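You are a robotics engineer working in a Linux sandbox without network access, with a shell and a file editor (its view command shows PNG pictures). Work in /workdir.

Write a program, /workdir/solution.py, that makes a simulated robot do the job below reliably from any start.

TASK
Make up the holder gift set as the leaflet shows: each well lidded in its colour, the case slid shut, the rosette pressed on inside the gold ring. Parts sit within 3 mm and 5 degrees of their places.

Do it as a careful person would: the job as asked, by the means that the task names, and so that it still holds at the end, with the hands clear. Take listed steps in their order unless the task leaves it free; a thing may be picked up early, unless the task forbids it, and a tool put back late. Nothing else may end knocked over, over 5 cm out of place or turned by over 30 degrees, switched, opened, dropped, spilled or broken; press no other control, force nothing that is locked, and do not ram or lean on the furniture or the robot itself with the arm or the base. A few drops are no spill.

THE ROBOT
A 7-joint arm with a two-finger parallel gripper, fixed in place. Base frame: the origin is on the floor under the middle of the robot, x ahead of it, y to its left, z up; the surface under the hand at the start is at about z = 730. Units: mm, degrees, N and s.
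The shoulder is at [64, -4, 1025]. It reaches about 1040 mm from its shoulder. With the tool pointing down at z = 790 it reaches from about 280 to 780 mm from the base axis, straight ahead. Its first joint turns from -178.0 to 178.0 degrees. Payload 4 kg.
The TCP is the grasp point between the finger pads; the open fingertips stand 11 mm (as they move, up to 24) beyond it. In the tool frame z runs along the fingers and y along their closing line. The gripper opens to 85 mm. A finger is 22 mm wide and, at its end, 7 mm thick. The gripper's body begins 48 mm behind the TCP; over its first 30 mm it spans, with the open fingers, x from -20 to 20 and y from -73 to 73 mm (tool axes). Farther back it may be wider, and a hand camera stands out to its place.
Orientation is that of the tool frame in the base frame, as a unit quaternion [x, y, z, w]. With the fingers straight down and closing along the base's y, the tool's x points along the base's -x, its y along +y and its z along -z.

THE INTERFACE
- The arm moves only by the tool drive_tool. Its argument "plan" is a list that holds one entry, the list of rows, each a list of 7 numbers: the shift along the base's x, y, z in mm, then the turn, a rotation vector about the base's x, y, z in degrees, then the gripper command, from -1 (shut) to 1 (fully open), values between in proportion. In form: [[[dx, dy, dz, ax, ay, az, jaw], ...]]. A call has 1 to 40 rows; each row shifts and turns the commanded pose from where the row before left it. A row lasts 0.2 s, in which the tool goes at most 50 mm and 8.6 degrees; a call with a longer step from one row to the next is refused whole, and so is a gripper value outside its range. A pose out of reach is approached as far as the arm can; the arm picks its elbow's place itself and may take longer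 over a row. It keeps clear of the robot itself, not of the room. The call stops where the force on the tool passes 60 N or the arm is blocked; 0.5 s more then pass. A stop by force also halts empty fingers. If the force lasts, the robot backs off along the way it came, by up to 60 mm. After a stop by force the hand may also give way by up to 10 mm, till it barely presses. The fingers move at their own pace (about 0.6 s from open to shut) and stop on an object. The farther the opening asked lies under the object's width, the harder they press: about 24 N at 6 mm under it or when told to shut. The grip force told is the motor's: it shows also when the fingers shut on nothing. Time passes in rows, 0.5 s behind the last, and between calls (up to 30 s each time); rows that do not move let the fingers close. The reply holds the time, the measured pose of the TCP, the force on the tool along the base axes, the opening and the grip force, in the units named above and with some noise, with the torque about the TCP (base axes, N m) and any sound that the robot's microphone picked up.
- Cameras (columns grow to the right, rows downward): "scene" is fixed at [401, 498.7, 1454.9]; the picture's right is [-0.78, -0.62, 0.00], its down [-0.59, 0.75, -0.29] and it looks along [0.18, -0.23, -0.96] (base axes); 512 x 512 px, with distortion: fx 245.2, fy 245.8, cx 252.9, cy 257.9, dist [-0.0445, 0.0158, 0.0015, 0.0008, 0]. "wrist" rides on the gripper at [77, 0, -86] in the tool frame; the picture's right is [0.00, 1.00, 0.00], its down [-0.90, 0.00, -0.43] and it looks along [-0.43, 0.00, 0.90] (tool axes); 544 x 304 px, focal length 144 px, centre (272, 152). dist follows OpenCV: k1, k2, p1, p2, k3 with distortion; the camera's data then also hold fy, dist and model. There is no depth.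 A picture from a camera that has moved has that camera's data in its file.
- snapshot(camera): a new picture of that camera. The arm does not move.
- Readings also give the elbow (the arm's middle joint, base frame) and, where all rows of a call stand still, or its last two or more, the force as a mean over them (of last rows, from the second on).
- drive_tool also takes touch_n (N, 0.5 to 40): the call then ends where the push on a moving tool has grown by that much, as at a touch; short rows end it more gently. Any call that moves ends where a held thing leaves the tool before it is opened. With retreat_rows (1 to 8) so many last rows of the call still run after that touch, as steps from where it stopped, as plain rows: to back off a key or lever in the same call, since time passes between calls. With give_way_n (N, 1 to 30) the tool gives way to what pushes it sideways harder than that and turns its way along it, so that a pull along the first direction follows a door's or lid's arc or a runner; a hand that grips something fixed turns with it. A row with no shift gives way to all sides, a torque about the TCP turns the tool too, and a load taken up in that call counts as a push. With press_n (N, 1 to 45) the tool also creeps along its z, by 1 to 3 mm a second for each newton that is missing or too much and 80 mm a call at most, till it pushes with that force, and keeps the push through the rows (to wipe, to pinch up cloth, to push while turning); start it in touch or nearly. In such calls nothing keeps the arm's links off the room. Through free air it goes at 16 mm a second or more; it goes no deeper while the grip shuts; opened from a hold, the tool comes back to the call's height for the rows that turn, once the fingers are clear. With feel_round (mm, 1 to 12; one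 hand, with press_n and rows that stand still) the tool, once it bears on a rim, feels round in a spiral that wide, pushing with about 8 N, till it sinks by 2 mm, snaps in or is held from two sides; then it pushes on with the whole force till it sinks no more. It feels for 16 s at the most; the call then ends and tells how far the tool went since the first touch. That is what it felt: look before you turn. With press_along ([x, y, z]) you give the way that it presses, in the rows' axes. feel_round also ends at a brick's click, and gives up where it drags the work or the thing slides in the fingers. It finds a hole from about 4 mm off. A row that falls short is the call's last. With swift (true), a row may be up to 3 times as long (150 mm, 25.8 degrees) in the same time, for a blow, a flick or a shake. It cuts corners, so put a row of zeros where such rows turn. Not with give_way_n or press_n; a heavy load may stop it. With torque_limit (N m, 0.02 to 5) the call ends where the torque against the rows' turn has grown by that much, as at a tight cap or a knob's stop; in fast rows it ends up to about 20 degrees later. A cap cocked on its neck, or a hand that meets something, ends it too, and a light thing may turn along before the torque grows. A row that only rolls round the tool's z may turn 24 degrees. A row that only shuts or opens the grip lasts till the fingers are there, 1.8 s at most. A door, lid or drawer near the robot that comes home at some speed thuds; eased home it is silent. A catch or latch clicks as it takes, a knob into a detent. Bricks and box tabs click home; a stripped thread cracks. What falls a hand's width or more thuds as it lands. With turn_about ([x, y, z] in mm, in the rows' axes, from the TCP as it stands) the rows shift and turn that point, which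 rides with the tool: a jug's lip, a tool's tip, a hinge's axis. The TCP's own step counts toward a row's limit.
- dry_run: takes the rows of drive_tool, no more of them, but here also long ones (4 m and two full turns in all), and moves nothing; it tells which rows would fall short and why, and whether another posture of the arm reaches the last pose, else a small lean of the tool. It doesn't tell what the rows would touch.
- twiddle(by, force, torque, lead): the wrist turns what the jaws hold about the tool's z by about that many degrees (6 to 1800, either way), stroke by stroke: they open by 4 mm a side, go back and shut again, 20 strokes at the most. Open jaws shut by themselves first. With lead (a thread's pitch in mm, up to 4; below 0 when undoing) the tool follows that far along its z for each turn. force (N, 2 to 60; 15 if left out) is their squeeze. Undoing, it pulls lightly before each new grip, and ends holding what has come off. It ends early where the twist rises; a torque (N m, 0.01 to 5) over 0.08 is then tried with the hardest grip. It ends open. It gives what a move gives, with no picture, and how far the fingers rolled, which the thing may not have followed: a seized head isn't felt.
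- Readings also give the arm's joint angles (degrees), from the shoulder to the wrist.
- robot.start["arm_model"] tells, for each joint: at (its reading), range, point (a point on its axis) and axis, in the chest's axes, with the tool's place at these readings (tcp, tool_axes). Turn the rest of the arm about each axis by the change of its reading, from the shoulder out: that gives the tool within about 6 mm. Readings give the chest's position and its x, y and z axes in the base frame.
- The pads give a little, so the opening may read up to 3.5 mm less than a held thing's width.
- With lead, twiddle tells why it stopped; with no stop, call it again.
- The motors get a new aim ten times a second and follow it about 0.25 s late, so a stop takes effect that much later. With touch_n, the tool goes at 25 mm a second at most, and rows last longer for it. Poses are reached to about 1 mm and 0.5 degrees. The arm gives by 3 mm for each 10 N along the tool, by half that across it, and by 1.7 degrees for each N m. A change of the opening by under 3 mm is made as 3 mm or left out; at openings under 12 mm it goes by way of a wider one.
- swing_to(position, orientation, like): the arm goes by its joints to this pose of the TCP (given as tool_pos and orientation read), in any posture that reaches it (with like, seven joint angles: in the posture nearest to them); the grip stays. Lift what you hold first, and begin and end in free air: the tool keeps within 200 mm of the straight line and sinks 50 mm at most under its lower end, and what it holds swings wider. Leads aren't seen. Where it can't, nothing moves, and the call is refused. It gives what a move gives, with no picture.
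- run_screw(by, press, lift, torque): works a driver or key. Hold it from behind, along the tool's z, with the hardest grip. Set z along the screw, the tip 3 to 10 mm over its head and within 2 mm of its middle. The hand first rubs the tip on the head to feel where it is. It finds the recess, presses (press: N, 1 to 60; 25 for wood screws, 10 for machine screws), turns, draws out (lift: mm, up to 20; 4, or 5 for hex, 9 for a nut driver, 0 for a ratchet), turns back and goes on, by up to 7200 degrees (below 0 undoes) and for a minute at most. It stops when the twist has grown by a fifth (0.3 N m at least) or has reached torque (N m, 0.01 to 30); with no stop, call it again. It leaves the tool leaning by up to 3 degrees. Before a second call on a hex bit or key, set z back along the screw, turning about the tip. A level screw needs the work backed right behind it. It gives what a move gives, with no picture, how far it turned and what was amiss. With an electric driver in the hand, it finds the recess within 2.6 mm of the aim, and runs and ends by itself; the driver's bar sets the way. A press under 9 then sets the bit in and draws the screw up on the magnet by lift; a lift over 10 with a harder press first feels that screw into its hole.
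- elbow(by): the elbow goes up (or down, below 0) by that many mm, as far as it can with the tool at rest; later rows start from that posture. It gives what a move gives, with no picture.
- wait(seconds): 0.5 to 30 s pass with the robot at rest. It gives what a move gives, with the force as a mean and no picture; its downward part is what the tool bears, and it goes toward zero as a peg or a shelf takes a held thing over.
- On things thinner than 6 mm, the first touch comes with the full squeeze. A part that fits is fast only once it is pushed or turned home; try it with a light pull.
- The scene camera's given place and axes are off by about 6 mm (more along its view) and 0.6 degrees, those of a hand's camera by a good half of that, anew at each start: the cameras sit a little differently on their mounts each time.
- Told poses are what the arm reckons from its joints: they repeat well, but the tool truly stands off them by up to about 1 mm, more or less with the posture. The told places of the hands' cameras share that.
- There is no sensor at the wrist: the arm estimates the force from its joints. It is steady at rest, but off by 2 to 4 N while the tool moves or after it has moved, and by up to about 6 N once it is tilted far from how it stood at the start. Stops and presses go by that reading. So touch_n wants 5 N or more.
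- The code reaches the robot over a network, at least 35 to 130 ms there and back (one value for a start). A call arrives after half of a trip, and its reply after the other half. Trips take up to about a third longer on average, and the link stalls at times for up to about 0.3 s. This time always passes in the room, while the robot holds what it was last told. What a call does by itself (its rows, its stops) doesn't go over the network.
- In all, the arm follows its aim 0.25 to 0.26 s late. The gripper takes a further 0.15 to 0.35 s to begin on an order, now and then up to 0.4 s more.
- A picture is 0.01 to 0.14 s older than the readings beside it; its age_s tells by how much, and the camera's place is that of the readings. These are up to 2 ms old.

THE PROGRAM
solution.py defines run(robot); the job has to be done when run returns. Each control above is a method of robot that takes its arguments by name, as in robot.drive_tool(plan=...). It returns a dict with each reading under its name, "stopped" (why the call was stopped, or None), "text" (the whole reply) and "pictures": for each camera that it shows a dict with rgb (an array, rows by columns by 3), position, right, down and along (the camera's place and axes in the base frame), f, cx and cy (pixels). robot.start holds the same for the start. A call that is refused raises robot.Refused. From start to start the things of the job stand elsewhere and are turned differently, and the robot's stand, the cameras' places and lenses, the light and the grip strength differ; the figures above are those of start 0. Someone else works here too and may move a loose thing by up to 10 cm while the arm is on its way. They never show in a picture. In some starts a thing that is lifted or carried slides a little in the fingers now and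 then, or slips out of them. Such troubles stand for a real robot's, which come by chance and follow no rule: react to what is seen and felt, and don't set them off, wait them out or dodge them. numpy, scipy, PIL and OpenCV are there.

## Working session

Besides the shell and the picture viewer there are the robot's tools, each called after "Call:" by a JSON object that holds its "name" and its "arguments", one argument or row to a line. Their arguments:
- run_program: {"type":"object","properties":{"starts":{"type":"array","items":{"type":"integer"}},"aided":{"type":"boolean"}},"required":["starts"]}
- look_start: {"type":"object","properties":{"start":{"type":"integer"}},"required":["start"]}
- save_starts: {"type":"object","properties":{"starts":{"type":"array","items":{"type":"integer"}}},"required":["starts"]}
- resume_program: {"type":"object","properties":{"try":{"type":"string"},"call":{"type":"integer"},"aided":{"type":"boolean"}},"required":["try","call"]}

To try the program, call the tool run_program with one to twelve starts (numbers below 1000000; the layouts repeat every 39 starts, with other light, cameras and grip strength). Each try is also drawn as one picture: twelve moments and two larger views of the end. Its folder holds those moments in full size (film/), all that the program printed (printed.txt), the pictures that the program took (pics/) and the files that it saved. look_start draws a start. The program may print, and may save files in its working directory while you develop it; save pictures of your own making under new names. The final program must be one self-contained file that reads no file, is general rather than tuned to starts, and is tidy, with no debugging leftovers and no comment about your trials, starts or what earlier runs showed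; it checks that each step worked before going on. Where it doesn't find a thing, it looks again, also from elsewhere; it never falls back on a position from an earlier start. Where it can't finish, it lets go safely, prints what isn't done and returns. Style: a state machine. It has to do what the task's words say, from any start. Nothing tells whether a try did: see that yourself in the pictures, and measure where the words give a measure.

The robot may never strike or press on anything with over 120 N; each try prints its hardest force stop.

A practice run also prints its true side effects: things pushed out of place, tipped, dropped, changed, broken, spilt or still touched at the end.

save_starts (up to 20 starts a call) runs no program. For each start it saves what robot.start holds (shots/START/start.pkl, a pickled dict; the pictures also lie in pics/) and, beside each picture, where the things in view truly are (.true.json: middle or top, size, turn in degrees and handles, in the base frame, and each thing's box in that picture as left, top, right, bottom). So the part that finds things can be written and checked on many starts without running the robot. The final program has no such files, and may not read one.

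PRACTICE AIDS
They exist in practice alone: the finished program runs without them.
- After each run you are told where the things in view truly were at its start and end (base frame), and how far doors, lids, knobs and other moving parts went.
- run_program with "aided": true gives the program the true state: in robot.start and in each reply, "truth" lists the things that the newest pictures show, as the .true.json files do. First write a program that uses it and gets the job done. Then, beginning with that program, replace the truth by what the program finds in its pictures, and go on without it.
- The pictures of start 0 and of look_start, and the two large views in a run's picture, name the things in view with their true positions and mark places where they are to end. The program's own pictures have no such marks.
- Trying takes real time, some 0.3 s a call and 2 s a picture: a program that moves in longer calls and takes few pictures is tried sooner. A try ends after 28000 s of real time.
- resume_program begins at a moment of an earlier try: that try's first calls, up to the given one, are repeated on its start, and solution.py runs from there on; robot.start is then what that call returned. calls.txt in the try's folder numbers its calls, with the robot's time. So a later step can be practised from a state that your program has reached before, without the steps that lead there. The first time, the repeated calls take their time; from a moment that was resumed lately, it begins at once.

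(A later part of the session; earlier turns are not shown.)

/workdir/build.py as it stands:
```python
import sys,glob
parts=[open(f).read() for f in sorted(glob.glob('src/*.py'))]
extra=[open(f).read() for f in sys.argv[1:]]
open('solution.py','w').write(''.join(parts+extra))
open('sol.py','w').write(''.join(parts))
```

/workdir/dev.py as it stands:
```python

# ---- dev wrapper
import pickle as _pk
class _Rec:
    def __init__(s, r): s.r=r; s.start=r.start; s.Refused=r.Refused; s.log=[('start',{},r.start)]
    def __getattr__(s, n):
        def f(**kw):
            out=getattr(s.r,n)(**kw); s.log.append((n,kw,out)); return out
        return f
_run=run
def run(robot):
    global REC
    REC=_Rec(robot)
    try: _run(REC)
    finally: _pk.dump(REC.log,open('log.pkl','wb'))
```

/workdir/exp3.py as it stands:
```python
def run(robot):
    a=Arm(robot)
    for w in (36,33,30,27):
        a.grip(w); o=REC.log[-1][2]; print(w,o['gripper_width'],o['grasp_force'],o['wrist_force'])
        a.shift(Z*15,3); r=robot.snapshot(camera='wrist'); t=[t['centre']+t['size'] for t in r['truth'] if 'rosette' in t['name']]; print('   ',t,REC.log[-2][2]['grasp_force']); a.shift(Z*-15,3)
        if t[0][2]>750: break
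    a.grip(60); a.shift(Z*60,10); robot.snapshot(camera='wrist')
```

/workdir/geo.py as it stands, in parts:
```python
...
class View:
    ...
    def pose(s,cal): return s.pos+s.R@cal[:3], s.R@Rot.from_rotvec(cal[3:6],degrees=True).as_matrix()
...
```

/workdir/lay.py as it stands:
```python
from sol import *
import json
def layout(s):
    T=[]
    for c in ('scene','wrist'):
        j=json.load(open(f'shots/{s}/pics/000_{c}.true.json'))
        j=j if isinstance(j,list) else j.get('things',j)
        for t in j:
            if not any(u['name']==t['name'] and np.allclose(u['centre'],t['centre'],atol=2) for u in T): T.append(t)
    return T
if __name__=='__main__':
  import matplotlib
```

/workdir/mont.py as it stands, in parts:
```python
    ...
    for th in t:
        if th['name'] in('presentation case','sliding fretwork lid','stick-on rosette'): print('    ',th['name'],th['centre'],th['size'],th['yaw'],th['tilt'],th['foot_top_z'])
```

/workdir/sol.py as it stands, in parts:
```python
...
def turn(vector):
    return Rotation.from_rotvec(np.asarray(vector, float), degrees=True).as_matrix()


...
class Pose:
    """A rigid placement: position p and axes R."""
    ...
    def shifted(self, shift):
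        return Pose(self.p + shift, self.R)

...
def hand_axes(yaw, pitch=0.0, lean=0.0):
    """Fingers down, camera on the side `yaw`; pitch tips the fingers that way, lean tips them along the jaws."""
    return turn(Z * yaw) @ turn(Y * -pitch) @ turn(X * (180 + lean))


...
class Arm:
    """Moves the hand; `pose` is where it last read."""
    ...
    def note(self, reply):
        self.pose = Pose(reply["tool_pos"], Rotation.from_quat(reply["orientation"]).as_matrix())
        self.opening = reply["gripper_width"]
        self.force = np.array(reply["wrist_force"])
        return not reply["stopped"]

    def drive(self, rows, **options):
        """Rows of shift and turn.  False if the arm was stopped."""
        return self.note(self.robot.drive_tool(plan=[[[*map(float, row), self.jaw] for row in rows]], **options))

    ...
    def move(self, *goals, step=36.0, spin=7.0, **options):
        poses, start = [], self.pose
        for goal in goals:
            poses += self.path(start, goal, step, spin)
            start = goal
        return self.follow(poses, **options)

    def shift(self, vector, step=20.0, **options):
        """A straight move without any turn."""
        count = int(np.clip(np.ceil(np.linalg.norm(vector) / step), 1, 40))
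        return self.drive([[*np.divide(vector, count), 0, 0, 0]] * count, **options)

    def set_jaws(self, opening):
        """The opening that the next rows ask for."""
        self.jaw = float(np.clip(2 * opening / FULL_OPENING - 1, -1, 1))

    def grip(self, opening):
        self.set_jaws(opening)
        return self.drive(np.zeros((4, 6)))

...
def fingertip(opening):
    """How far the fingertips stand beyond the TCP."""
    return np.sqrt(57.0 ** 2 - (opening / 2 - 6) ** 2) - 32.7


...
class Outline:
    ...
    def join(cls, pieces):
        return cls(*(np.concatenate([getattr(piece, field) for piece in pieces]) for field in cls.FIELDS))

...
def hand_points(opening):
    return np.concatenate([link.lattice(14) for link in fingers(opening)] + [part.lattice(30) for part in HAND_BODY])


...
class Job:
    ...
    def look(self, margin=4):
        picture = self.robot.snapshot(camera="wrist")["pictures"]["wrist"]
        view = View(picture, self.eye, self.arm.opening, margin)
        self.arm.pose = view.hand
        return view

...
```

```bash
cd /workdir; cat > exp4.py <<'E'

def run(robot):
    np.set_printoptions(suppress=True,precision=1)
    a=Arm(robot); a.grip(46)
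    c=np.array([335.3,498.2,730.]); yaw0=67.5
    def rep(tag):
        o=[l for l in REC.log if l[0]!='snapshot'][-1][2]; r=robot.snapshot(camera='wrist'); t=[t for t in r['truth'] if 'rosette' in t['name']][0]
        print(tag,o['t'],'tip',round(a.pose.p[2]-fingertip(a.opening)-730,1),o['gripper_width'],o['grasp_force'],o['wrist_force'],(o['stopped'] or '')[:30],t['centre'],t['foot_top_z'],t['yaw'],t['tilt'])
        return t
    for mode in (0,1):
        a.grip(46)
        a.move(Pose(c+Z*(3+fingertip(34)),hand_axes(yaw0)),step=3)
        a.grip(41); a.grip(33); rep('grip')
        s=a.pose.R[:,1]
        if mode==0: a.shift(Z*14,2)
        else: a.drive([[*(s*2),0,0,0],[*(s*3),0,0,0],[*(s*3+Z*1.5),0,0,0],[*(s*2+Z*2.5),0,0,0],[*(Z*5),0,0,0]])
        t=rep('up')
        if t['foot_top_z'][0]>733: break
    for k in range(1): a.note(robot.wait(seconds=10)); rep('wait')
    a.shift(Z*-(t['foot_top_z'][0]-730.5),2); rep('down')
    a.grip(50); a.shift(Z*40); rep('end')
E
python3 build.py exp4.py dev.py
```

```text
(no output)
```

Call:
{"name": "resume_program", "arguments": {
  "try": "010_start13",
  "call": 71,
  "aided": true
}}

```text
start 13: the program ran to its end; ended at 132 s after 22 calls; force stops 0; side effects: none; picture: runs/020_start13/film.png
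truly, at the start (base frame, mm): waxed holder block middle [264.0, 434.0, 746.0], turned 52.0 degrees; waxed holder block middle [296.0, 343.0, 746.0], turned 52.0 degrees; waxed holder block middle [386.0, 642.0, 746.0], turned 79.0 degrees; knobbed lid middle [355.0, 283.0, 743.0], turned -148.0 degrees; knobbed lid middle [388.0, 449.0, 743.0], turned 42.0 degrees; knobbed lid middle [485.0, 211.0, 743.0], turned -70.0 degrees; knobbed lid middle [186.0, 514.0, 743.0], turned 50.0 degrees; knobbed lid middle [469.0, 571.0, 743.0], turned 27.0 degrees; knobbed lid middle [753.0, 253.0, 743.0], turned -7.0 degrees; sliding fretwork lid middle [612.0, 33.0, 752.0], turned -45.0 degrees; stick-on rosette middle [335.0, 498.0, 740.0], turned -45.0 degrees; wooden collar middle [100.0, 554.0, 754.0], turned -49.0 degrees; presentation case middle [525.0, 356.0, 766.0], turned -45.0 degrees; narrow ribbon reel middle [59.0, 595.0, 763.0], turned 130.0 degrees
truly, at the end (base frame, mm): waxed holder block middle [264.0, 434.0, 746.0], turned 52.0 degrees; waxed holder block middle [296.0, 343.0, 746.0], turned 52.0 degrees; waxed holder block middle [386.0, 642.0, 746.0], turned 79.0 degrees; knobbed lid middle [388.0, 449.0, 743.0], turned 42.0 degrees; knobbed lid middle [485.0, 211.0, 743.0], turned -70.0 degrees; knobbed lid middle [186.0, 514.0, 743.0], turned 50.0 degrees; knobbed lid middle [469.0, 571.0, 743.0], turned 27.0 degrees; knobbed lid middle [753.0, 253.0, 743.0], turned -7.0 degrees; sliding fretwork lid middle [612.0, 33.0, 752.0], turned -45.0 degrees; stick-on rosette middle [344.0, 494.0, 740.0], turned -45.0 degrees; presentation case middle [525.0, 356.0, 766.0], turned -45.0 degrees; wooden collar middle [100.0, 554.0, 754.0], turned -49.0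 degrees; narrow ribbon reel middle [59.0, 595.0, 763.0], turned 130.0 degrees; narrow ribbon reel middle [18.0, 636.0, 763.0], turned 130.0 degrees; leaflet middle [739.0, 529.0, 863.0], turned -48.0 degrees; narrow ribbon reel middle [-23.0, 677.0, 763.0], turned 130.0 degrees
grip 108.4 tip 3.6 35.5 4.3 [1.7, 0.0, -0.8]  [335.0, 498.0, 740.0] [730.0, 751.0] -45.0 0
up 109.7 tip 10.8 33.2 0.1 [0.1, -1.0, -1.3] stopped in row 4: the held thi [335.0, 498.0, 740.0] [730.0, 751.0] -45.0 0
grip 116.6 tip 3.9 35.2 3.6 [2.1, -0.8, 1.9]  [335.0, 498.0, 740.0] [730.0, 751.0] -45.0 0
up 118.2 tip 12.1 33.2 0.1 [1.2, -0.9, -0.1] stopped in row 5: the held thi [344.0, 494.0, 740.0] [730.0, 751.0] -45.0 0
wait 128.8 tip 12.1 33.2 0.0 [1.1, -0.9, -0.2]  [344.0, 494.0, 740.0] [730.0, 751.0] -45.0 0
down 129.6 tip 12.1 33.2 0.1 [1.1, -0.7, 0.0]  [344.0, 494.0, 740.0] [730.0, 751.0] -45.0 0
end 132.4 tip 55.1 50.5 0.0 [0.0, -1.9, 0.0]  [344.0, 494.0, 740.0] [730.0, 751.0] -45.0 0
```

```bash
cd /workdir; cat > exp4.py <<'E'

def run(robot):
    np.set_printoptions(suppress=True,precision=1)
    a=Arm(robot); a.grip(46)
    c=np.array([335.3,498.2,730.]); yaw0=67.5
    def rep(tag):
        o=[l for l in REC.log if l[0]!='snapshot'][-1][2]; r=robot.snapshot(camera='wrist'); t=[t for t in r['truth'] if 'rosette' in t['name']][0]
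        print(tag,o['t'],'tip',round(a.pose.p[2]-fingertip(a.opening)-730,1),o['gripper_width'],o['grasp_force'],o['wrist_force'],(o['stopped'] or '')[:30],t['centre'],t['foot_top_z'],t['yaw'],t['tilt'])
        return t
    a.move(Pose(c+Z*(2.5+fingertip(34)),hand_axes(yaw0)),step=3)
    a.grip(41); a.grip(30.5); rep('grip')
    a.shift(Z*14,2); t=rep('up')
    if t['foot_top_z'][0]>733:
        a.grip(33.6); t=rep('ease')
        a.note(robot.wait(seconds=10)); t=rep('wait')
        a.shift(Z*-(t['foot_top_z'][0]-729.5),2); rep('down')
        a.note(robot.wait(seconds=3))
        a.shift(Z*10,2); t=rep('up')
        a.shift(Z*-(t['foot_top_z'][0]-730),2); rep('down')
    a.grip(50); a.shift(Z*40); rep('end')
E
python3 build.py exp4.py dev.py
```

```text
(no output)
```

Call:
{"name": "resume_program", "arguments": {
  "try": "010_start13",
  "call": 71,
  "aided": true
}}

```text
start 13: the program ran to its end; ended at 111 s after 10 calls; force stops 0; side effects: set rosette broken; picture: runs/021_start13/film.png
truly, at the start (base frame, mm): waxed holder block middle [264.0, 434.0, 746.0], turned 52.0 degrees; waxed holder block middle [296.0, 343.0, 746.0], turned 52.0 degrees; waxed holder block middle [386.0, 642.0, 746.0], turned 79.0 degrees; knobbed lid middle [355.0, 283.0, 743.0], turned -148.0 degrees; knobbed lid middle [388.0, 449.0, 743.0], turned 42.0 degrees; knobbed lid middle [485.0, 211.0, 743.0], turned -70.0 degrees; knobbed lid middle [186.0, 514.0, 743.0], turned 50.0 degrees; knobbed lid middle [469.0, 571.0, 743.0], turned 27.0 degrees; knobbed lid middle [753.0, 253.0, 743.0], turned -7.0 degrees; sliding fretwork lid middle [612.0, 33.0, 752.0], turned -45.0 degrees; stick-on rosette middle [335.0, 498.0, 740.0], turned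 -45.0 degrees; wooden collar middle [100.0, 554.0, 754.0], turned -49.0 degrees; presentation case middle [525.0, 356.0, 766.0], turned -45.0 degrees; narrow ribbon reel middle [59.0, 595.0, 763.0], turned 130.0 degrees
truly, at the end (base frame, mm): waxed holder block middle [264.0, 434.0, 746.0], turned 52.0 degrees; waxed holder block middle [296.0, 343.0, 746.0], turned 52.0 degrees; waxed holder block middle [386.0, 642.0, 746.0], turned 79.0 degrees; knobbed lid middle [355.0, 283.0, 743.0], turned -148.0 degrees; knobbed lid middle [388.0, 449.0, 743.0], turned 42.0 degrees; knobbed lid middle [485.0, 211.0, 743.0], turned -70.0 degrees; knobbed lid middle [186.0, 514.0, 743.0], turned 50.0 degrees; knobbed lid middle [469.0, 571.0, 743.0], turned 27.0 degrees; knobbed lid middle [753.0, 253.0, 743.0], turned -7.0 degrees; sliding fretwork lid middle [612.0, 33.0, 752.0], turned -45.0 degrees; stick-on rosette middle [334.0, 498.0, 740.0], turned -45.0 degrees; presentation case middle [525.0, 356.0, 766.0], turned -45.0 degrees; wooden collar middle [100.0, 554.0, 754.0], turned -49.0 degrees; narrow ribbon reel middle [59.0, 595.0, 763.0], turned 130.0 degrees; narrow ribbon reel middle [18.0, 636.0, 763.0], turned 130.0 degrees; leaflet middle [739.0, 529.0, 863.0], turned -48.0 degrees
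grip 107.1 tip 3.2 33.2 6.4 [1.3, -0.9, 1.7]  [335.0, 498.0, 740.0] [730.0, 751.0] -45.0 0
up 108.6 tip 13.2 30.5 0.0 [0.2, -1.4, -1.5] stopped in row 6: the held thi [334.0, 498.0, 740.0] [730.0, 751.0] -45.0 0
end 111.2 tip 55.3 50.5 0.2 [0.3, -0.6, 0.1]  [334.0, 498.0, 740.0] [730.0, 751.0] -45.0 0
```

```bash
cd /workdir; grep -n "12[3-6]\.. s" runs/019_start13/calls.txt; cat > exp4.py <<'E'

def run(robot):
    np.set_printoptions(suppress=True,precision=1)
    a=Arm(robot); a.set_jaws(29.5)
    def rep(tag):
        o=[l for l in REC.log if l[0]!='snapshot'][-1][2]; r=robot.snapshot(camera='wrist'); t=[t for t in r['truth'] if 'rosette' in t['name']][0]
        print(tag,o['t'],'tip',round(a.pose.p[2]-fingertip(a.opening)-730,1),o['gripper_width'],o['grasp_force'],o['wrist_force'],(o['stopped'] or '')[:30],t['centre'],t['foot_top_z'],t['yaw'],t['tilt'])
        return t
    t=rep('start')
    a.shift(Z*-(t['foot_top_z'][0]-729),2); rep('down')
    a.note(robot.wait(seconds=3))
    a.shift(Z*14,2); t=rep('up')
    a.grip(32.6); t=rep('ease')
    a.note(robot.wait(seconds=10)); t=rep('wait')
    a.shift(Z*-(t['foot_top_z'][0]-729.5),2); rep('down')
    a.note(robot.wait(seconds=3))
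    a.shift(Z*10,2); t=rep('up')
    a.shift(Z*-(t['foot_top_z'][0]-730),2); rep('down')
    a.grip(50); a.shift(Z*40); rep('end')
E
python3 build.py exp4.py dev.py
```

```text
90:90 124.1 s drive_tool
91:91 124.1 s snapshot
92:92 125.5 s drive_tool
93:93 125.5 s snapshot
```

Call:
{"name": "resume_program", "arguments": {
  "try": "019_start13",
  "call": 92,
  "aided": true
}}

```text
start 13: the program ran to its end; ended at 155 s after 20 calls; force stops 0; side effects: set rosette broken; picture: runs/022_start13/film.png
truly, at the start (base frame, mm): waxed holder block middle [264.0, 434.0, 746.0], turned 52.0 degrees; waxed holder block middle [296.0, 343.0, 746.0], turned 52.0 degrees; waxed holder block middle [386.0, 642.0, 746.0], turned 79.0 degrees; knobbed lid middle [355.0, 283.0, 743.0], turned -148.0 degrees; knobbed lid middle [388.0, 449.0, 743.0], turned 42.0 degrees; knobbed lid middle [485.0, 211.0, 743.0], turned -70.0 degrees; knobbed lid middle [186.0, 514.0, 743.0], turned 50.0 degrees; knobbed lid middle [469.0, 571.0, 743.0], turned 27.0 degrees; knobbed lid middle [753.0, 253.0, 743.0], turned -7.0 degrees; sliding fretwork lid middle [612.0, 33.0, 752.0], turned -45.0 degrees; stick-on rosette middle [335.0, 498.0, 740.0], turned -45.0 degrees; wooden collar middle [100.0, 554.0, 754.0], turned -49.0 degrees; presentation case middle [525.0, 356.0, 766.0], turned -45.0 degrees; narrow ribbon reel middle [59.0, 595.0, 763.0], turned 130.0 degrees
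truly, at the end (base frame, mm): waxed holder block middle [264.0, 434.0, 746.0], turned 52.0 degrees; waxed holder block middle [296.0, 343.0, 746.0], turned 52.0 degrees; waxed holder block middle [386.0, 642.0, 746.0], turned 79.0 degrees; knobbed lid middle [388.0, 449.0, 743.0], turned 42.0 degrees; knobbed lid middle [485.0, 211.0, 743.0], turned -70.0 degrees; knobbed lid middle [186.0, 514.0, 743.0], turned 50.0 degrees; knobbed lid middle [469.0, 571.0, 743.0], turned 27.0 degrees; knobbed lid middle [753.0, 253.0, 743.0], turned -7.0 degrees; sliding fretwork lid middle [612.0, 33.0, 752.0], turned -45.0 degrees; stick-on rosette middle [336.0, 498.0, 740.0], turned -52.0 degrees; presentation case middle [525.0, 356.0, 766.0], turned -45.0 degrees; wooden collar middle [100.0, 554.0, 754.0], turned -49.0 degrees; narrow ribbon reel middle [59.0, 595.0, 763.0], turned 130.0 degrees; narrow ribbon reel middle [18.0, 636.0, 763.0], turned 130.0 degrees; leaflet middle [739.0, 529.0, 863.0], turned -48.0 degrees; narrow ribbon reel middle [-23.0, 677.0, 763.0], turned 130.0 degrees
start 125.5 tip 17.0 32.0 5.3 [0.5, -1.1, 0.4]  [336.0, 498.0, 754.0] [743.0, 764.0] -52.0 0
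down 127.5 tip 3.7 32.0 5.9 [0.7, -1.9, 3.8]  [336.0, 498.0, 740.0] [730.0, 751.0] -52.0 0
up 133.0 tip 16.9 31.2 3.6 [-0.3, -2.8, -0.7]  [336.0, 498.0, 752.0] [742.0, 763.0] -52.0 0
ease 134.4 tip 17.2 34.0 0.1 [-0.1, -2.7, -0.7]  [336.0, 498.0, 740.0] [730.0, 751.0] -52.0 0
wait 145.0 tip 17.1 34.0 0.1 [0.0, -2.7, -0.8]  [336.0, 498.0, 740.0] [730.0, 751.0] -52.0 0
down 145.8 tip 17.1 34.0 0.0 [-0.3, -2.9, -0.7]  [336.0, 498.0, 740.0] [730.0, 751.0] -52.0 0
up 151.0 tip 27.2 34.0 0.0 [1.0, -2.6, -0.3]  [336.0, 498.0, 740.0] [730.0, 751.0] -52.0 0
down 151.8 tip 26.8 34.0 0.1 [0.4, -2.7, -0.4]  [336.0, 498.0, 740.0] [730.0, 751.0] -52.0 0
end 154.9 tip 68.9 50.0 0.1 [0.1, -1.6, -0.3]  [336.0, 498.0, 740.0] [730.0, 751.0] -52.0 0
```

```bash
cd /workdir; cat > exp4.py <<'E'

def run(robot):
    np.set_printoptions(suppress=True,precision=1)
    a=Arm(robot); a.grip(46)
    c=np.array([335.3,498.2,730.]); yaw0=67.5
    a.move(Pose(c+Z*(4+fingertip(46)),hand_axes(yaw0)),step=3)
    s=a.pose.R[:,1]
    def push(sign,n):
        out=[]
        for k in range(n):
            a.shift(sign*s*0.8,1); o=REC.log[-1][2]
            r=robot.snapshot(camera='wrist'); t=[t for t in r['truth'] if 'rosette' in t['name']][0]
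            out.append('%.1f:%.1f/%.1f/%.1f'%((a.pose.p-c)@s,(t['centre']-c)@s,a.force@s,o['grasp_force']))
        print(' '.join(out)); return t
    a.shift(s*2.5); t=push(1,12)
    a.note(robot.wait(seconds=10)); t=push(1,6)
    c[:2]=t['centre'][:2]
    a.move(Pose(c+Z*(4+fingertip(36)),hand_axes(yaw0)),step=3); a.grip(41); a.grip(33); a.grip(46)
    a.shift(s*2.5); t=push(1,12)
E
python3 build.py exp4.py dev.py
```

```text
(no output)
```

Call:
{"name": "resume_program", "arguments": {
  "try": "010_start13",
  "call": 71,
  "aided": true
}}

```text
start 13: the program ran to its end; ended at 146 s after 69 calls; force stops 0; side effects: none; picture: runs/023_start13/film.png
truly, at the start (base frame, mm): waxed holder block middle [264.0, 434.0, 746.0], turned 52.0 degrees; waxed holder block middle [296.0, 343.0, 746.0], turned 52.0 degrees; waxed holder block middle [386.0, 642.0, 746.0], turned 79.0 degrees; knobbed lid middle [355.0, 283.0, 743.0], turned -148.0 degrees; knobbed lid middle [388.0, 449.0, 743.0], turned 42.0 degrees; knobbed lid middle [485.0, 211.0, 743.0], turned -70.0 degrees; knobbed lid middle [186.0, 514.0, 743.0], turned 50.0 degrees; knobbed lid middle [469.0, 571.0, 743.0], turned 27.0 degrees; knobbed lid middle [753.0, 253.0, 743.0], turned -7.0 degrees; sliding fretwork lid middle [612.0, 33.0, 752.0], turned -45.0 degrees; stick-on rosette middle [335.0, 498.0, 740.0], turned -45.0 degrees; wooden collar middle [100.0, 554.0, 754.0], turned -49.0 degrees; presentation case middle [525.0, 356.0, 766.0], turned -45.0 degrees; narrow ribbon reel middle [59.0, 595.0, 763.0], turned 130.0 degrees
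truly, at the end (base frame, mm): waxed holder block middle [264.0, 434.0, 746.0], turned 52.0 degrees; waxed holder block middle [296.0, 343.0, 746.0], turned 52.0 degrees; waxed holder block middle [386.0, 642.0, 746.0], turned 79.0 degrees; knobbed lid middle [388.0, 448.0, 743.0], turned 42.0 degrees; knobbed lid middle [485.0, 211.0, 743.0], turned -70.0 degrees; knobbed lid middle [186.0, 514.0, 743.0], turned 50.0 degrees; knobbed lid middle [469.0, 571.0, 743.0], turned 27.0 degrees; knobbed lid middle [753.0, 253.0, 743.0], turned -7.0 degrees; sliding fretwork lid middle [612.0, 33.0, 752.0], turned -45.0 degrees; stick-on rosette middle [350.0, 491.0, 740.0], turned -45.0 degrees; presentation case middle [525.0, 356.0, 766.0], turned -45.0 degrees; wooden collar middle [100.0, 554.0, 754.0], turned -49.0 degrees; narrow ribbon reel middle [59.0, 595.0, 763.0], turned 130.0 degrees; narrow ribbon reel middle [18.0, 636.0, 763.0], turned 130.0 degrees; leaflet middle [739.0, 529.0, 863.0], turned -48.0 degrees; narrow ribbon reel middle [-23.0, 677.0, 763.0], turned 130.0 degrees
3.1:-0.2/-0.2/0.0 4.1:-0.2/-0.3/0.0 5.0:-0.2/-0.4/0.0 5.0:-0.2/-0.4/0.1 5.6:-0.2/-2.0/0.1 5.8:-0.2/-3.1/1.5 6.0:-0.2/-4.3/1.9 6.1:-0.2/-4.4/1.8 9.8:6.1/0.6/0.2 9.5:6.1/0.3/0.1 10.8:6.1/-0.3/0.0 11.5:6.5/-1.1/0.0
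12.7:7.4/-0.8/0.1 12.6:7.4/-0.7/0.1 13.8:8.4/-0.9/0.0 14.7:9.7/-1.2/0.0 15.4:10.6/-1.1/0.0 15.2:10.6/-1.0/0.0
4.7:0.0/-0.3/0.0 4.5:0.0/-0.2/0.1 5.5:0.0/-0.4/0.0 6.6:0.0/-0.8/0.1 6.9:0.0/-1.8/0.5 7.1:0.0/-2.8/1.1 9.8:4.5/0.7/0.0 9.2:4.5/0.9/0.0 10.3:4.5/0.7/0.1 11.2:4.5/1.7/0.0 11.1:4.5/1.7/0.0 12.3:5.8/1.2/0.1
```

```bash
cd /workdir
python3 -c "
from lay import *
print([[t['yaw'] for t in layout(s) if 'rosette' in t['name']] for s in range(39)])"
cat > exp4.py <<'E'

def run(robot):
    np.set_printoptions(suppress=True,precision=1)
    a=Arm(robot); a.grip(46)
    c=np.array([335.3,498.2,730.]); yaw0=67.5
    def rep(tag):
        o=[l for l in REC.log if l[0]!='snapshot'][-1][2]; r=robot.snapshot(camera='wrist'); t=[t for t in r['truth'] if 'rosette' in t['name']][0]
        print(tag,o['t'],'tip',round(a.pose.p[2]-fingertip(a.opening)-730,1),o['gripper_width'],o['grasp_force'],o['wrist_force'],(o['stopped'] or '')[:30],t['centre'],t['foot_top_z'],t['yaw'],t['tilt'])
        return t
    for mode in (0,1,1):
        a.grip(46)
        a.move(Pose(c+Z*(3+fingertip(36)),hand_axes(yaw0)),step=3)
        if mode:
            a.shift(a.pose.R[:,1]*10,2); t=rep('nudge'); c[:2]=t['centre'][:2]
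            a.move(Pose(c+Z*(2+fingertip(36)),hand_axes(yaw0)),step=3)
        rep('ready')
        j=lambda w: 2*w/85-1
        a.set_jaws(32)
        a.note(robot.drive_tool(plan=[[[0,0,1.5,0,0,0,j(46)]]+[[0,0,1.5,0,0,0,j(32)]]*5+[[0,0,3,0,0,0,j(32)]]*3]))
        t=rep('up')
        if t['foot_top_z'][0]>733: break
    for k in range(1): a.note(robot.wait(seconds=10)); rep('wait')
    a.shift(Z*-(t['foot_top_z'][0]-730.5),2); rep('down')
    a.grip(50); a.shift(Z*40); rep('end')
E
python3 build.py exp4.py dev.py
```

```text
[[119.0], [-107.0], [131.0], [-43.0], [78.0], [-68.0], [-124.0], [142.0], [42.0], [135.0], [-146.0], [100.0], [-101.0], [-45.0], [-132.0], [-108.0], [130.0], [-133.0], [-25.0], [22.0], [-62.0], [14.0], [164.0], [33.0], [-169.0], [37.0], [-26.0], [81.0], [-126.0], [19.0], [47.0], [-167.0], [-26.0], [-111.0], [-172.0], [-35.0], [78.0], [-17.0], [175.0]]
```

Call:
{"name": "resume_program", "arguments": {
  "try": "010_start13",
  "call": 55,
  "aided": true
}}

```text
start 13: the program ran to its end; ended at 120 s after 29 calls; force stops 0; side effects: none; picture: runs/024_start13/film.png
truly, at the start (base frame, mm): waxed holder block middle [264.0, 434.0, 746.0], turned 52.0 degrees; waxed holder block middle [296.0, 343.0, 746.0], turned 52.0 degrees; waxed holder block middle [386.0, 642.0, 746.0], turned 79.0 degrees; knobbed lid middle [355.0, 283.0, 743.0], turned -148.0 degrees; knobbed lid middle [388.0, 449.0, 743.0], turned 42.0 degrees; knobbed lid middle [485.0, 211.0, 743.0], turned -70.0 degrees; knobbed lid middle [186.0, 514.0, 743.0], turned 50.0 degrees; knobbed lid middle [469.0, 571.0, 743.0], turned 27.0 degrees; knobbed lid middle [753.0, 253.0, 743.0], turned -7.0 degrees; sliding fretwork lid middle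 [612.0, 33.0, 752.0], turned -45.0 degrees; stick-on rosette middle [335.0, 498.0, 740.0], turned -45.0 degrees; wooden collar middle [100.0, 554.0, 754.0], turned -49.0 degrees; presentation case middle [525.0, 356.0, 766.0], turned -45.0 degrees; narrow ribbon reel middle [59.0, 595.0, 763.0], turned 130.0 degrees
truly, at the end (base frame, mm): waxed holder block middle [264.0, 434.0, 746.0], turned 52.0 degrees; waxed holder block middle [296.0, 343.0, 746.0], turned 52.0 degrees; waxed holder block middle [386.0, 642.0, 746.0], turned 79.0 degrees; knobbed lid middle [388.0, 449.0, 743.0], turned 42.0 degrees; knobbed lid middle [485.0, 211.0, 743.0], turned -70.0 degrees; knobbed lid middle [186.0, 514.0, 743.0], turned 50.0 degrees; knobbed lid middle [469.0, 571.0, 743.0], turned 27.0 degrees; knobbed lid middle [753.0, 253.0, 743.0], turned -7.0 degrees; sliding fretwork lid middle [612.0, 33.0, 752.0], turned -45.0 degrees; stick-on rosette middle [344.0, 494.0, 740.0], turned -45.0 degrees; presentation case middle [525.0, 356.0, 766.0], turned -45.0 degrees; wooden collar middle [100.0, 554.0, 754.0], turned -49.0 degrees; narrow ribbon reel middle [59.0, 595.0, 763.0], turned 130.0 degrees; narrow ribbon reel middle [18.0, 636.0, 763.0], turned 130.0 degrees; leaflet middle [739.0, 529.0, 863.0], turned -48.0 degrees; narrow ribbon reel middle [-23.0, 677.0, 763.0], turned 130.0 degrees
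ready 86.7 tip 4.8 46.0 0.0 [0.5, -0.7, 0.5]  [335.0, 498.0, 740.0] [730.0, 751.0] -45.0 0
up 89.1 tip 21.0 32.5 0.0 [-2.3, -1.4, -0.8]  [335.0, 498.0, 740.0] [730.0, 751.0] -45.0 0
nudge 94.8 tip 4.5 46.5 0.5 [0.6, -0.9, 2.0]  [339.0, 496.0, 740.0] [730.0, 751.0] -45.0 0
ready 95.8 tip 3.1 46.5 0.1 [-0.3, -1.9, 1.0]  [339.0, 496.0, 740.0] [730.0, 751.0] -45.0 0
up 97.5 tip 11.1 32.5 0.0 [1.1, -0.5, 0.8] stopped in row 7: the held thi [338.0, 496.0, 740.0] [730.0, 751.0] -45.0 0
nudge 102.6 tip 4.2 46.5 0.0 [-0.1, 0.0, 0.8]  [345.0, 494.0, 740.0] [730.0, 751.0] -45.0 0
ready 103.6 tip 3.9 46.5 0.1 [0.3, -0.7, 0.1]  [345.0, 494.0, 740.0] [730.0, 751.0] -45.0 0
up 105.3 tip 11.2 32.5 0.0 [0.4, -0.1, -1.7] stopped in row 7: the held thi [344.0, 494.0, 740.0] [730.0, 751.0] -45.0 0
wait 115.9 tip 11.0 32.5 0.1 [0.1, 0.0, -1.9]  [344.0, 494.0, 740.0] [730.0, 751.0] -45.0 0
down 116.7 tip 12.1 32.5 0.0 [-0.5, -0.8, -1.5]  [344.0, 494.0, 740.0] [730.0, 751.0] -45.0 0
end 119.4 tip 54.3 50.5 0.1 [-0.8, -0.9, -1.5]  [344.0, 494.0, 740.0] [730.0, 751.0] -45.0 0
```

```bash
cd /workdir; cat > exp4.py <<'E'

def run(robot):
    np.set_printoptions(suppress=True,precision=1)
    a=Arm(robot); a.grip(46)
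    c=np.array([335.3,498.2,730.]); yaw0=67.5
    def series(sign,n):
        out=[]
        for k in range(n):
            a.shift(sign*Z*0.7,1); a.note(robot.wait(seconds=0.5)); o=REC.log[-1][2]
            out.append('%.1f:%.1f/%.1f/%.1f'%(a.pose.p[2]-fingertip(35)-730,a.force[2],o['grasp_force'],a.opening))
        print(' '.join(out))
    for w in (46,32.3,46,32.3):
        a.grip(46)
        a.move(Pose(c+Z*(1.2+fingertip(35)),hand_axes(yaw0)),step=3); a.shift(Z*1.2,1)
        a.grip(41); a.grip(w); print(w,a.pose.p[2]-fingertip(35)-730,a.force[2]); series(1,10)
    a.grip(50); a.shift(Z*40)
E
python3 build.py exp4.py dev.py
```

```text
(no output)
```

Call:
{"name": "resume_program", "arguments": {
  "try": "010_start13",
  "call": 55,
  "aided": true
}}

```text
start 13: the program ran to its end; ended at 188 s after 103 calls; force stops 0; side effects: none; picture: runs/025_start13/film.png
truly, at the start (base frame, mm): waxed holder block middle [264.0, 434.0, 746.0], turned 52.0 degrees; waxed holder block middle [296.0, 343.0, 746.0], turned 52.0 degrees; waxed holder block middle [386.0, 642.0, 746.0], turned 79.0 degrees; knobbed lid middle [355.0, 283.0, 743.0], turned -148.0 degrees; knobbed lid middle [388.0, 449.0, 743.0], turned 42.0 degrees; knobbed lid middle [485.0, 211.0, 743.0], turned -70.0 degrees; knobbed lid middle [186.0, 514.0, 743.0], turned 50.0 degrees; knobbed lid middle [469.0, 571.0, 743.0], turned 27.0 degrees; knobbed lid middle [753.0, 253.0, 743.0], turned -7.0 degrees; sliding fretwork lid middle [612.0, 33.0, 752.0], turned -45.0 degrees; stick-on rosette middle [335.0, 498.0, 740.0], turned -45.0 degrees; wooden collar middle [100.0, 554.0, 754.0], turned -49.0 degrees; presentation case middle [525.0, 356.0, 766.0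], turned -45.0 degrees; narrow ribbon reel middle [59.0, 595.0, 763.0], turned 130.0 degrees
truly, at the end (base frame, mm): waxed holder block middle [264.0, 434.0, 746.0], turned 52.0 degrees; waxed holder block middle [296.0, 343.0, 746.0], turned 52.0 degrees; waxed holder block middle [386.0, 642.0, 746.0], turned 79.0 degrees; knobbed lid middle [355.0, 283.0, 743.0], turned -148.0 degrees; knobbed lid middle [388.0, 449.0, 743.0], turned 42.0 degrees; knobbed lid middle [485.0, 211.0, 743.0], turned -70.0 degrees; knobbed lid middle [186.0, 514.0, 743.0], turned 50.0 degrees; knobbed lid middle [469.0, 571.0, 743.0], turned 27.0 degrees; knobbed lid middle [753.0, 253.0, 743.0], turned -7.0 degrees; sliding fretwork lid middle [612.0, 33.0, 752.0], turned -45.0 degrees; stick-on rosette middle [336.0, 498.0, 740.0], turned -45.0 degrees; presentation case middle [525.0, 356.0, 766.0], turned -45.0 degrees; wooden collar middle [100.0, 554.0, 754.0], turned -49.0 degrees; narrow ribbon reel middle [59.0, 595.0, 763.0], turned 130.0 degrees; narrow ribbon reel middle [18.0, 636.0, 763.0], turned 130.0 degrees; leaflet middle [739.0, 529.0, 863.0], turned -48.0 degrees
46 2.27213957171557 -0.2
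3.4:-1.1/0.0/46.0 4.3:-1.2/0.0/46.0 4.4:-1.2/0.1/46.0 5.4:-1.1/0.0/46.0 6.5:-1.5/0.0/46.0 6.5:-1.4/0.0/46.0 7.3:-0.7/0.0/46.0 8.3:-0.5/0.0/46.0 9.5:-0.4/0.1/46.0 9.5:-0.5/0.0/46.0
32.3 2.5721395717156383 1.9
3.7:1.1/3.9/34.0 3.8:1.4/3.9/34.0 4.9:1.1/2.6/33.2 6.1:1.0/0.9/32.8 6.2:0.9/0.8/32.8 7.1:1.3/0.2/32.5 7.1:1.3/0.1/32.5 8.1:0.6/0.1/32.0 8.1:0.8/0.0/32.0 9.1:0.8/0.0/32.0
46 2.4721395717156156 1.4
3.6:1.2/0.0/46.0 3.6:1.2/0.0/46.0 4.7:1.5/0.0/46.0 5.7:0.3/0.1/46.0 5.7:0.2/0.0/46.0 6.6:0.5/0.1/46.0 7.7:0.9/0.1/46.0 8.5:1.0/0.0/46.0 8.5:1.1/0.0/46.0 9.6:1.1/0.0/46.0
32.3 3.1721395717155474 2.5
3.3:0.7/4.4/34.5 4.3:0.3/3.3/33.5 4.4:0.5/3.0/33.5 5.6:0.0/1.7/32.8 5.6:0.4/1.2/32.8 6.8:-0.1/0.5/32.5 7.8:-0.5/0.1/32.0 7.8:-0.4/0.1/32.0 8.9:-1.0/0.0/32.0 9.9:-0.6/0.1/32.0
```

```bash
cd /workdir; cat > exp4.py <<'E'

def run(robot):
    np.set_printoptions(suppress=True,precision=1)
    a=Arm(robot); a.grip(46)
    c=np.array([335.3,498.2,730.]); yaw0=67.5
    def rep(tag):
        o=[l for l in REC.log if l[0]!='snapshot'][-1][2]; r=robot.snapshot(camera='wrist'); t=[t for t in r['truth'] if 'rosette' in t['name']][0]
        if tag: print(tag,o['t'],'tip',round(a.pose.p[2]-fingertip(a.opening)-730,1),o['gripper_width'],o['grasp_force'],o['wrist_force'],(o['stopped'] or '')[:30],t['centre'],t['foot_top_z'],t['yaw'],t['tilt'])
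        return t
    def nudge():
        a.grip(46); a.move(Pose(c+Z*(4+fingertip(46)),hand_axes(yaw0)),step=3); s=a.pose.R[:,1]; a.shift(s*3); out=[]
        for k in range(9):
            a.shift(s*0.9,1); out.append('%.1f:%.1f'%((a.pose.p-c)@s,a.force@s))
        print('nudge',*out); c[:2]=rep('')['centre'][:2]
    j=lambda w: 2*w/85-1
    nudge()
    for w,rising in ((35.5,0),(34,0),(32,1)):
        a.move(Pose(c+Z*(2.5+fingertip(36)),hand_axes(yaw0)),step=3); a.grip(40)
        if rising:
            a.set_jaws(w); a.note(robot.drive_tool(plan=[[[0,0,1.5,0,0,0,j(w)]]*5+[[0,0,3,0,0,0,j(w)]]*3]))
        else:
            a.grip(w); rep('grip'); a.shift(Z*10,2)
        t=rep('up')
        if t['foot_top_z'][0]>733: break
        c[:2]=t['centre'][:2]; nudge()
    a.grip(50); a.shift(Z*40)
E
python3 build.py exp4.py dev.py
```

```text
(no output)
```

Call:
{"name": "resume_program", "arguments": {
  "try": "010_start13",
  "call": 55,
  "aided": true
}}

```text
start 13: the program ran to its end; ended at 144 s after 71 calls; force stops 0; side effects: none; picture: runs/026_start13/film.png
truly, at the start (base frame, mm): waxed holder block middle [264.0, 434.0, 746.0], turned 52.0 degrees; waxed holder block middle [296.0, 343.0, 746.0], turned 52.0 degrees; waxed holder block middle [386.0, 642.0, 746.0], turned 79.0 degrees; knobbed lid middle [355.0, 283.0, 743.0], turned -148.0 degrees; knobbed lid middle [388.0, 449.0, 743.0], turned 42.0 degrees; knobbed lid middle [485.0, 211.0, 743.0], turned -70.0 degrees; knobbed lid middle [186.0, 514.0, 743.0], turned 50.0 degrees; knobbed lid middle [469.0, 571.0, 743.0], turned 27.0 degrees; knobbed lid middle [753.0, 253.0, 743.0], turned -7.0 degrees; sliding fretwork lid middle [612.0, 33.0, 752.0], turned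 -45.0 degrees; stick-on rosette middle [335.0, 498.0, 740.0], turned -45.0 degrees; wooden collar middle [100.0, 554.0, 754.0], turned -49.0 degrees; presentation case middle [525.0, 356.0, 766.0], turned -45.0 degrees; narrow ribbon reel middle [59.0, 595.0, 763.0], turned 130.0 degrees
truly, at the end (base frame, mm): waxed holder block middle [264.0, 434.0, 746.0], turned 52.0 degrees; waxed holder block middle [296.0, 343.0, 746.0], turned 52.0 degrees; waxed holder block middle [386.0, 642.0, 746.0], turned 79.0 degrees; knobbed lid middle [355.0, 283.0, 743.0], turned -148.0 degrees; knobbed lid middle [391.0, 445.0, 743.0], turned 38.0 degrees; knobbed lid middle [485.0, 211.0, 743.0], turned -70.0 degrees; knobbed lid middle [186.0, 514.0, 743.0], turned 50.0 degrees; knobbed lid middle [469.0, 571.0, 743.0], turned 27.0 degrees; knobbed lid middle [753.0, 253.0, 743.0], turned -7.0 degrees; sliding fretwork lid middle [612.0, 33.0, 752.0], turned -45.0 degrees; stick-on rosette middle [354.0, 490.0, 740.0], turned -45.0 degrees; presentation case middle [525.0, 356.0, 766.0], turned -45.0 degrees; wooden collar middle [100.0, 554.0, 754.0], turned -49.0 degrees; narrow ribbon reel middle [59.0, 595.0, 763.0], turned 130.0 degrees; narrow ribbon reel middle [18.0, 636.0, 763.0], turned 130.0 degrees; leaflet middle [739.0, 529.0, 863.0], turned -48.0 degrees
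nudge 4.0:-0.1 5.0:-0.5 5.6:-1.2 6.2:-2.2 6.4:-3.2 8.7:0.4 9.3:-0.7 10.4:-0.5 11.2:-0.3
grip 98.5 tip 3.0 36.5 2.4 [-0.4, -0.9, 1.5]  [340.0, 495.0, 740.0] [730.0, 751.0] -45.0 0
up 99.5 tip 8.5 35.2 0.0 [0.6, -0.5, -0.4] stopped in row 4: the held thi [340.0, 495.0, 740.0] [730.0, 751.0] -45.0 0
nudge 4.2:-0.1 4.7:-0.4 4.8:-1.0 5.0:-2.3 5.4:-3.9 8.7:1.0 8.3:1.0 9.6:0.5 10.7:0.6
grip 114.2 tip 3.1 36.0 3.6 [-0.2, -2.6, 0.3]  [344.0, 494.0, 740.0] [730.0, 751.0] -45.0 0
up 115.3 tip 8.8 34.0 0.0 [-1.7, -1.8, -1.0] stopped in row 4: the held thi [344.0, 494.0, 740.0] [730.0, 751.0] -45.0 0
nudge 4.2:-0.1 5.4:-0.1 5.9:-0.4 6.2:-0.4 7.3:-0.5 8.5:-0.6 9.3:-0.7 10.3:-0.6 10.3:-0.7
up 130.3 tip 12.4 32.0 0.1 [-0.8, -0.9, 1.6] stopped in row 6: the held thi [349.0, 492.0, 740.0] [730.0, 751.0] -45.0 0
nudge 4.7:-0.2 4.6:-0.0 5.5:-0.1 6.7:-0.2 7.6:-0.2 8.6:-0.7 8.6:-0.7 9.9:0.5 11.1:1.1
```

```bash
cd /workdir; cat > exp4.py <<'E'

def run(robot):
    np.set_printoptions(suppress=True,precision=1)
    a=Arm(robot); a.grip(46)
    c=np.array([335.3,498.2,730.])
    def rep(tag):
        o=[l for l in REC.log if l[0]!='snapshot'][-1][2]; r=robot.snapshot(camera='wrist'); t=[t for t in r['truth'] if 'rosette' in t['name']][0]
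        if tag: print(tag,'low',round(a.pose(hand_points(round(a.opening)))[:,2].min()-730,1),o['gripper_width'],o['grasp_force'],o['wrist_force'],(o['stopped'] or '')[:30],t['centre'],t['foot_top_z'],t['yaw'],t['tilt'])
        return t
    for yaw,pitch,ahead,h,w in ((22.5,0,0,3,33),(0,0,0,3,35.5),(67.5,0,0,15,24),(67.5,25,0,2.5,33),(67.5,55,0,2.5,33),(67.5,55,12,2.5,29)):
        R=hand_axes(yaw,pitch); hand=Pose(c+Z*h+turn(Z*yaw)[:,0]*ahead+11*R[:,0]*(pitch>0)-R[:,2]*fingertip(35),R)
        a.grip(48); a.move(a.pose.shifted(Z*30),hand.shifted(Z*30)); a.move(hand,step=5)
        a.grip(w); rep('grip %s %s %s'%(yaw,pitch,ahead)); a.shift(Z*12,3)
        t=rep('up')
        if t['foot_top_z'][0]>733: a.shift(Z*-(t['foot_top_z'][0]-730.5),2)
        c[:2]=t['centre'][:2]
    a.grip(50); a.shift(Z*40)
E
python3 build.py exp4.py dev.py
```

```text
(no output)
```

Call:
{"name": "resume_program", "arguments": {
  "try": "010_start13",
  "call": 55,
  "aided": true
}}

```text
start 13: the program ran to its end; ended at 142 s after 45 calls; force stops 0; side effects: set rosette broken; picture: runs/027_start13/film.png
truly, at the start (base frame, mm): waxed holder block middle [264.0, 434.0, 746.0], turned 52.0 degrees; waxed holder block middle [296.0, 343.0, 746.0], turned 52.0 degrees; waxed holder block middle [386.0, 642.0, 746.0], turned 79.0 degrees; knobbed lid middle [355.0, 283.0, 743.0], turned -148.0 degrees; knobbed lid middle [388.0, 449.0, 743.0], turned 42.0 degrees; knobbed lid middle [485.0, 211.0, 743.0], turned -70.0 degrees; knobbed lid middle [186.0, 514.0, 743.0], turned 50.0 degrees; knobbed lid middle [469.0, 571.0, 743.0], turned 27.0 degrees; knobbed lid middle [753.0, 253.0, 743.0], turned -7.0 degrees; sliding fretwork lid middle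 [612.0, 33.0, 752.0], turned -45.0 degrees; stick-on rosette middle [335.0, 498.0, 740.0], turned -45.0 degrees; wooden collar middle [100.0, 554.0, 754.0], turned -49.0 degrees; presentation case middle [525.0, 356.0, 766.0], turned -45.0 degrees; narrow ribbon reel middle [59.0, 595.0, 763.0], turned 130.0 degrees
truly, at the end (base frame, mm): waxed holder block middle [266.0, 432.0, 746.0], turned 47.0 degrees; waxed holder block middle [296.0, 343.0, 746.0], turned 52.0 degrees; waxed holder block middle [386.0, 642.0, 746.0], turned 79.0 degrees; knobbed lid middle [355.0, 283.0, 743.0], turned -148.0 degrees; knobbed lid middle [388.0, 449.0, 743.0], turned 42.0 degrees; knobbed lid middle [485.0, 211.0, 743.0], turned -70.0 degrees; knobbed lid middle [186.0, 514.0, 743.0], turned 50.0 degrees; knobbed lid middle [469.0, 571.0, 743.0], turned 27.0 degrees; knobbed lid middle [753.0, 253.0, 743.0], turned -7.0 degrees; sliding fretwork lid middle [612.0, 33.0, 752.0], turned -45.0 degrees; stick-on rosette middle [334.0, 495.0, 740.0], turned -45.0 degrees; presentation case middle [525.0, 356.0, 766.0], turned -45.0 degrees; wooden collar middle [100.0, 554.0, 754.0], turned -49.0 degrees; narrow ribbon reel middle [59.0, 595.0, 763.0], turned 130.0 degrees; narrow ribbon reel middle [18.0, 636.0, 763.0], turned 130.0 degrees; leaflet middle [739.0, 529.0, 863.0], turned -48.0 degrees
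grip 22.5 0 0 low 4.1 35.2 4.2 [0.2, 0.6, 2.5]  [335.0, 498.0, 740.0] [730.0, 751.0] -45.0 0
up low 12.8 33.2 0.2 [0.7, -1.5, -0.4] stopped in row 4: the held thi [336.0, 497.0, 740.0] [730.0, 751.0] -45.0 0
grip 0 0 0 low 4.1 37.5 4.6 [-0.1, 0.9, 3.4]  [336.0, 497.0, 740.0] [730.0, 751.0] -46.0 0
up low 12.7 35.2 0.1 [0.1, 0.6, -1.1] stopped in row 4: the held thi [336.0, 497.0, 740.0] [730.0, 751.0] -46.0 0
grip 67.5 0 0 low 13.8 26.8 5.5 [0.8, -2.3, 2.0]  [336.0, 497.0, 740.0] [730.0, 751.0] -45.0 0
up low 22.2 24.0 0.1 [1.3, -1.6, -0.4] stopped in row 3: the held thi [336.0, 497.0, 740.0] [730.0, 751.0] -45.0 0
grip 67.5 25 0 low 2.6 35.2 3.8 [-0.2, -2.4, 2.5]  [336.0, 497.0, 740.0] [730.0, 751.0] -45.0 0
up low 11.4 33.2 0.0 [0.3, -1.9, 1.0] stopped in row 4: the held thi [336.0, 497.0, 740.0] [730.0, 751.0] -45.0 0
grip 67.5 55 0 low 7.9 34.5 2.1 [-1.2, -1.5, 8.1]  [336.0, 497.0, 740.0] [730.0, 751.0] -45.0 0
up low 13.8 33.5 0.1 [-1.0, -4.0, -1.1]  [336.0, 497.0, 740.0] [730.0, 751.0] -45.0 0
grip 67.5 55 12 low 3.0 32.0 5.9 [0.1, -0.2, 0.1]  [336.0, 497.0, 740.0] [730.0, 751.0] -45.0 0
up low 12.9 28.8 0.0 [-0.7, -2.5, -2.5] stopped in row 4: the held thi [334.0, 495.0, 740.0] [730.0, 751.0] -45.0 0
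```

```bash
cd /workdir
cat > exp4.py <<'E'

def run(robot):
    np.set_printoptions(suppress=True,precision=1)
    a=Arm(robot); a.grip(48)
    c=np.array([335.3,498.2,730.]); yaw0=67.5
    def rep(tag):
        o=[l for l in REC.log if l[0]!='snapshot'][-1][2]; r=robot.snapshot(camera='wrist'); t=[t for t in r['truth'] if 'rosette' in t['name']][0]
        if tag: print(tag,'tip',round(a.pose.p[2]-fingertip(a.opening)-730,1),o['gripper_width'],o['grasp_force'],o['wrist_force'],(o['stopped'] or '')[:30],t['centre'],t['foot_top_z'],t['yaw'],t['tilt'])
        return t,o
    a.move(Pose(c+Z*(2+fingertip(48)),hand_axes(yaw0)),step=3)
    a.shift(Z*-3,0.5,touch_n=5); rep('touch')
    a.shift(Z*1.0,0.5); rep('ease')
    for w in np.arange(44,36,-0.5):
        a.grip(48); a.grip(w); t,o=rep(w)
        if o['grasp_force']>0.8 or o['stopped']: break
    a.shift(Z*12,3); t,o=rep('up')
    if t['foot_top_z'][0]>733: a.shift(Z*-(t['foot_top_z'][0]-730.5),2)
    a.grip(50); a.shift(Z*40)
E
python3 build.py exp4.py dev.py
```

```text
(no output)
```

Call:
{"name": "resume_program", "arguments": {
  "try": "010_start13",
  "call": 55,
  "aided": true
}}

```text
start 13: the program ran to its end; ended at 133 s after 46 calls; force stops 0; side effects: none; picture: runs/028_start13/film.png
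truly, at the start (base frame, mm): waxed holder block middle [264.0, 434.0, 746.0], turned 52.0 degrees; waxed holder block middle [296.0, 343.0, 746.0], turned 52.0 degrees; waxed holder block middle [386.0, 642.0, 746.0], turned 79.0 degrees; knobbed lid middle [355.0, 283.0, 743.0], turned -148.0 degrees; knobbed lid middle [388.0, 449.0, 743.0], turned 42.0 degrees; knobbed lid middle [485.0, 211.0, 743.0], turned -70.0 degrees; knobbed lid middle [186.0, 514.0, 743.0], turned 50.0 degrees; knobbed lid middle [469.0, 571.0, 743.0], turned 27.0 degrees; knobbed lid middle [753.0, 253.0, 743.0], turned -7.0 degrees; sliding fretwork lid middle [612.0, 33.0, 752.0], turned -45.0 degrees; stick-on rosette middle [335.0, 498.0, 740.0], turned -45.0 degrees; wooden collar middle [100.0, 554.0, 754.0], turned -49.0 degrees; presentation case middle [525.0, 356.0, 766.0], turned -45.0 degrees; narrow ribbon reel middle [59.0, 595.0, 763.0], turned 130.0 degrees
truly, at the end (base frame, mm): waxed holder block middle [264.0, 434.0, 746.0], turned 52.0 degrees; waxed holder block middle [296.0, 343.0, 746.0], turned 52.0 degrees; waxed holder block middle [386.0, 642.0, 746.0], turned 79.0 degrees; knobbed lid middle [355.0, 283.0, 743.0], turned -148.0 degrees; knobbed lid middle [388.0, 449.0, 743.0], turned 42.0 degrees; knobbed lid middle [485.0, 211.0, 743.0], turned -70.0 degrees; knobbed lid middle [186.0, 514.0, 743.0], turned 50.0 degrees; knobbed lid middle [469.0, 571.0, 743.0], turned 27.0 degrees; knobbed lid middle [753.0, 253.0, 743.0], turned -7.0 degrees; sliding fretwork lid middle [612.0, 33.0, 752.0], turned -45.0 degrees; stick-on rosette middle [335.0, 498.0, 740.0], turned -45.0 degrees; presentation case middle [525.0, 356.0, 766.0], turned -45.0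 degrees; wooden collar middle [100.0, 554.0, 754.0], turned -49.0 degrees; narrow ribbon reel middle [59.0, 595.0, 763.0], turned 130.0 degrees; narrow ribbon reel middle [18.0, 636.0, 763.0], turned 130.0 degrees; leaflet middle [739.0, 529.0, 863.0], turned -48.0 degrees
touch tip 0.2 48.5 0.1 [1.5, -0.9, 2.2]  [335.0, 498.0, 740.0] [730.0, 751.0] -45.0 0
ease tip 0.2 48.5 0.1 [1.4, -1.6, 1.7]  [335.0, 498.0, 740.0] [730.0, 751.0] -45.0 0
44.0 tip -0.0 44.5 0.5 [2.2, -0.7, 1.5]  [335.0, 498.0, 740.0] [730.0, 751.0] -45.0 0
43.5 tip -0.1 43.2 0.2 [1.9, -0.8, 1.0]  [335.0, 498.0, 740.0] [730.0, 751.0] -45.0 0
43.0 tip -0.2 43.5 0.7 [1.3, -0.3, 1.9]  [335.0, 498.0, 740.0] [730.0, 751.0] -45.0 0
42.5 tip -0.2 42.8 0.5 [1.3, -0.7, -0.2]  [335.0, 498.0, 740.0] [730.0, 751.0] -45.0 0
42.0 tip -0.2 42.0 0.8 [0.8, -0.1, 2.6]  [335.0, 498.0, 740.0] [730.0, 751.0] -45.0 0
41.5 tip -0.1 41.2 0.0 [0.4, -0.8, 1.7]  [335.0, 498.0, 740.0] [730.0, 751.0] -45.0 0
41.0 tip 0.0 41.2 0.1 [-0.2, -0.3, 2.1]  [335.0, 498.0, 740.0] [730.0, 751.0] -45.0 0
40.5 tip 0.0 41.2 0.1 [-0.5, -0.2, 0.4]  [335.0, 498.0, 740.0] [730.0, 751.0] -45.0 0
40.0 tip -0.1 40.0 0.0 [-0.4, 0.2, 2.1]  [335.0, 498.0, 740.0] [730.0, 751.0] -45.0 0
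39.5 tip -0.2 40.0 0.4 [0.0, -0.6, 1.4]  [335.0, 498.0, 740.0] [730.0, 751.0] -45.0 0
39.0 tip 0.1 39.5 0.8 [0.5, 0.0, 1.2]  [335.0, 498.0, 740.0] [730.0, 751.0] -45.0 0
38.5 tip -0.1 39.2 1.7 [0.7, 0.1, 2.0]  [335.0, 498.0, 740.0] [730.0, 751.0] -45.0 0
up tip 10.7 38.5 0.1 [0.5, -1.0, 0.3]  [335.0, 498.0, 740.0] [730.0, 751.0] -45.0 0
```

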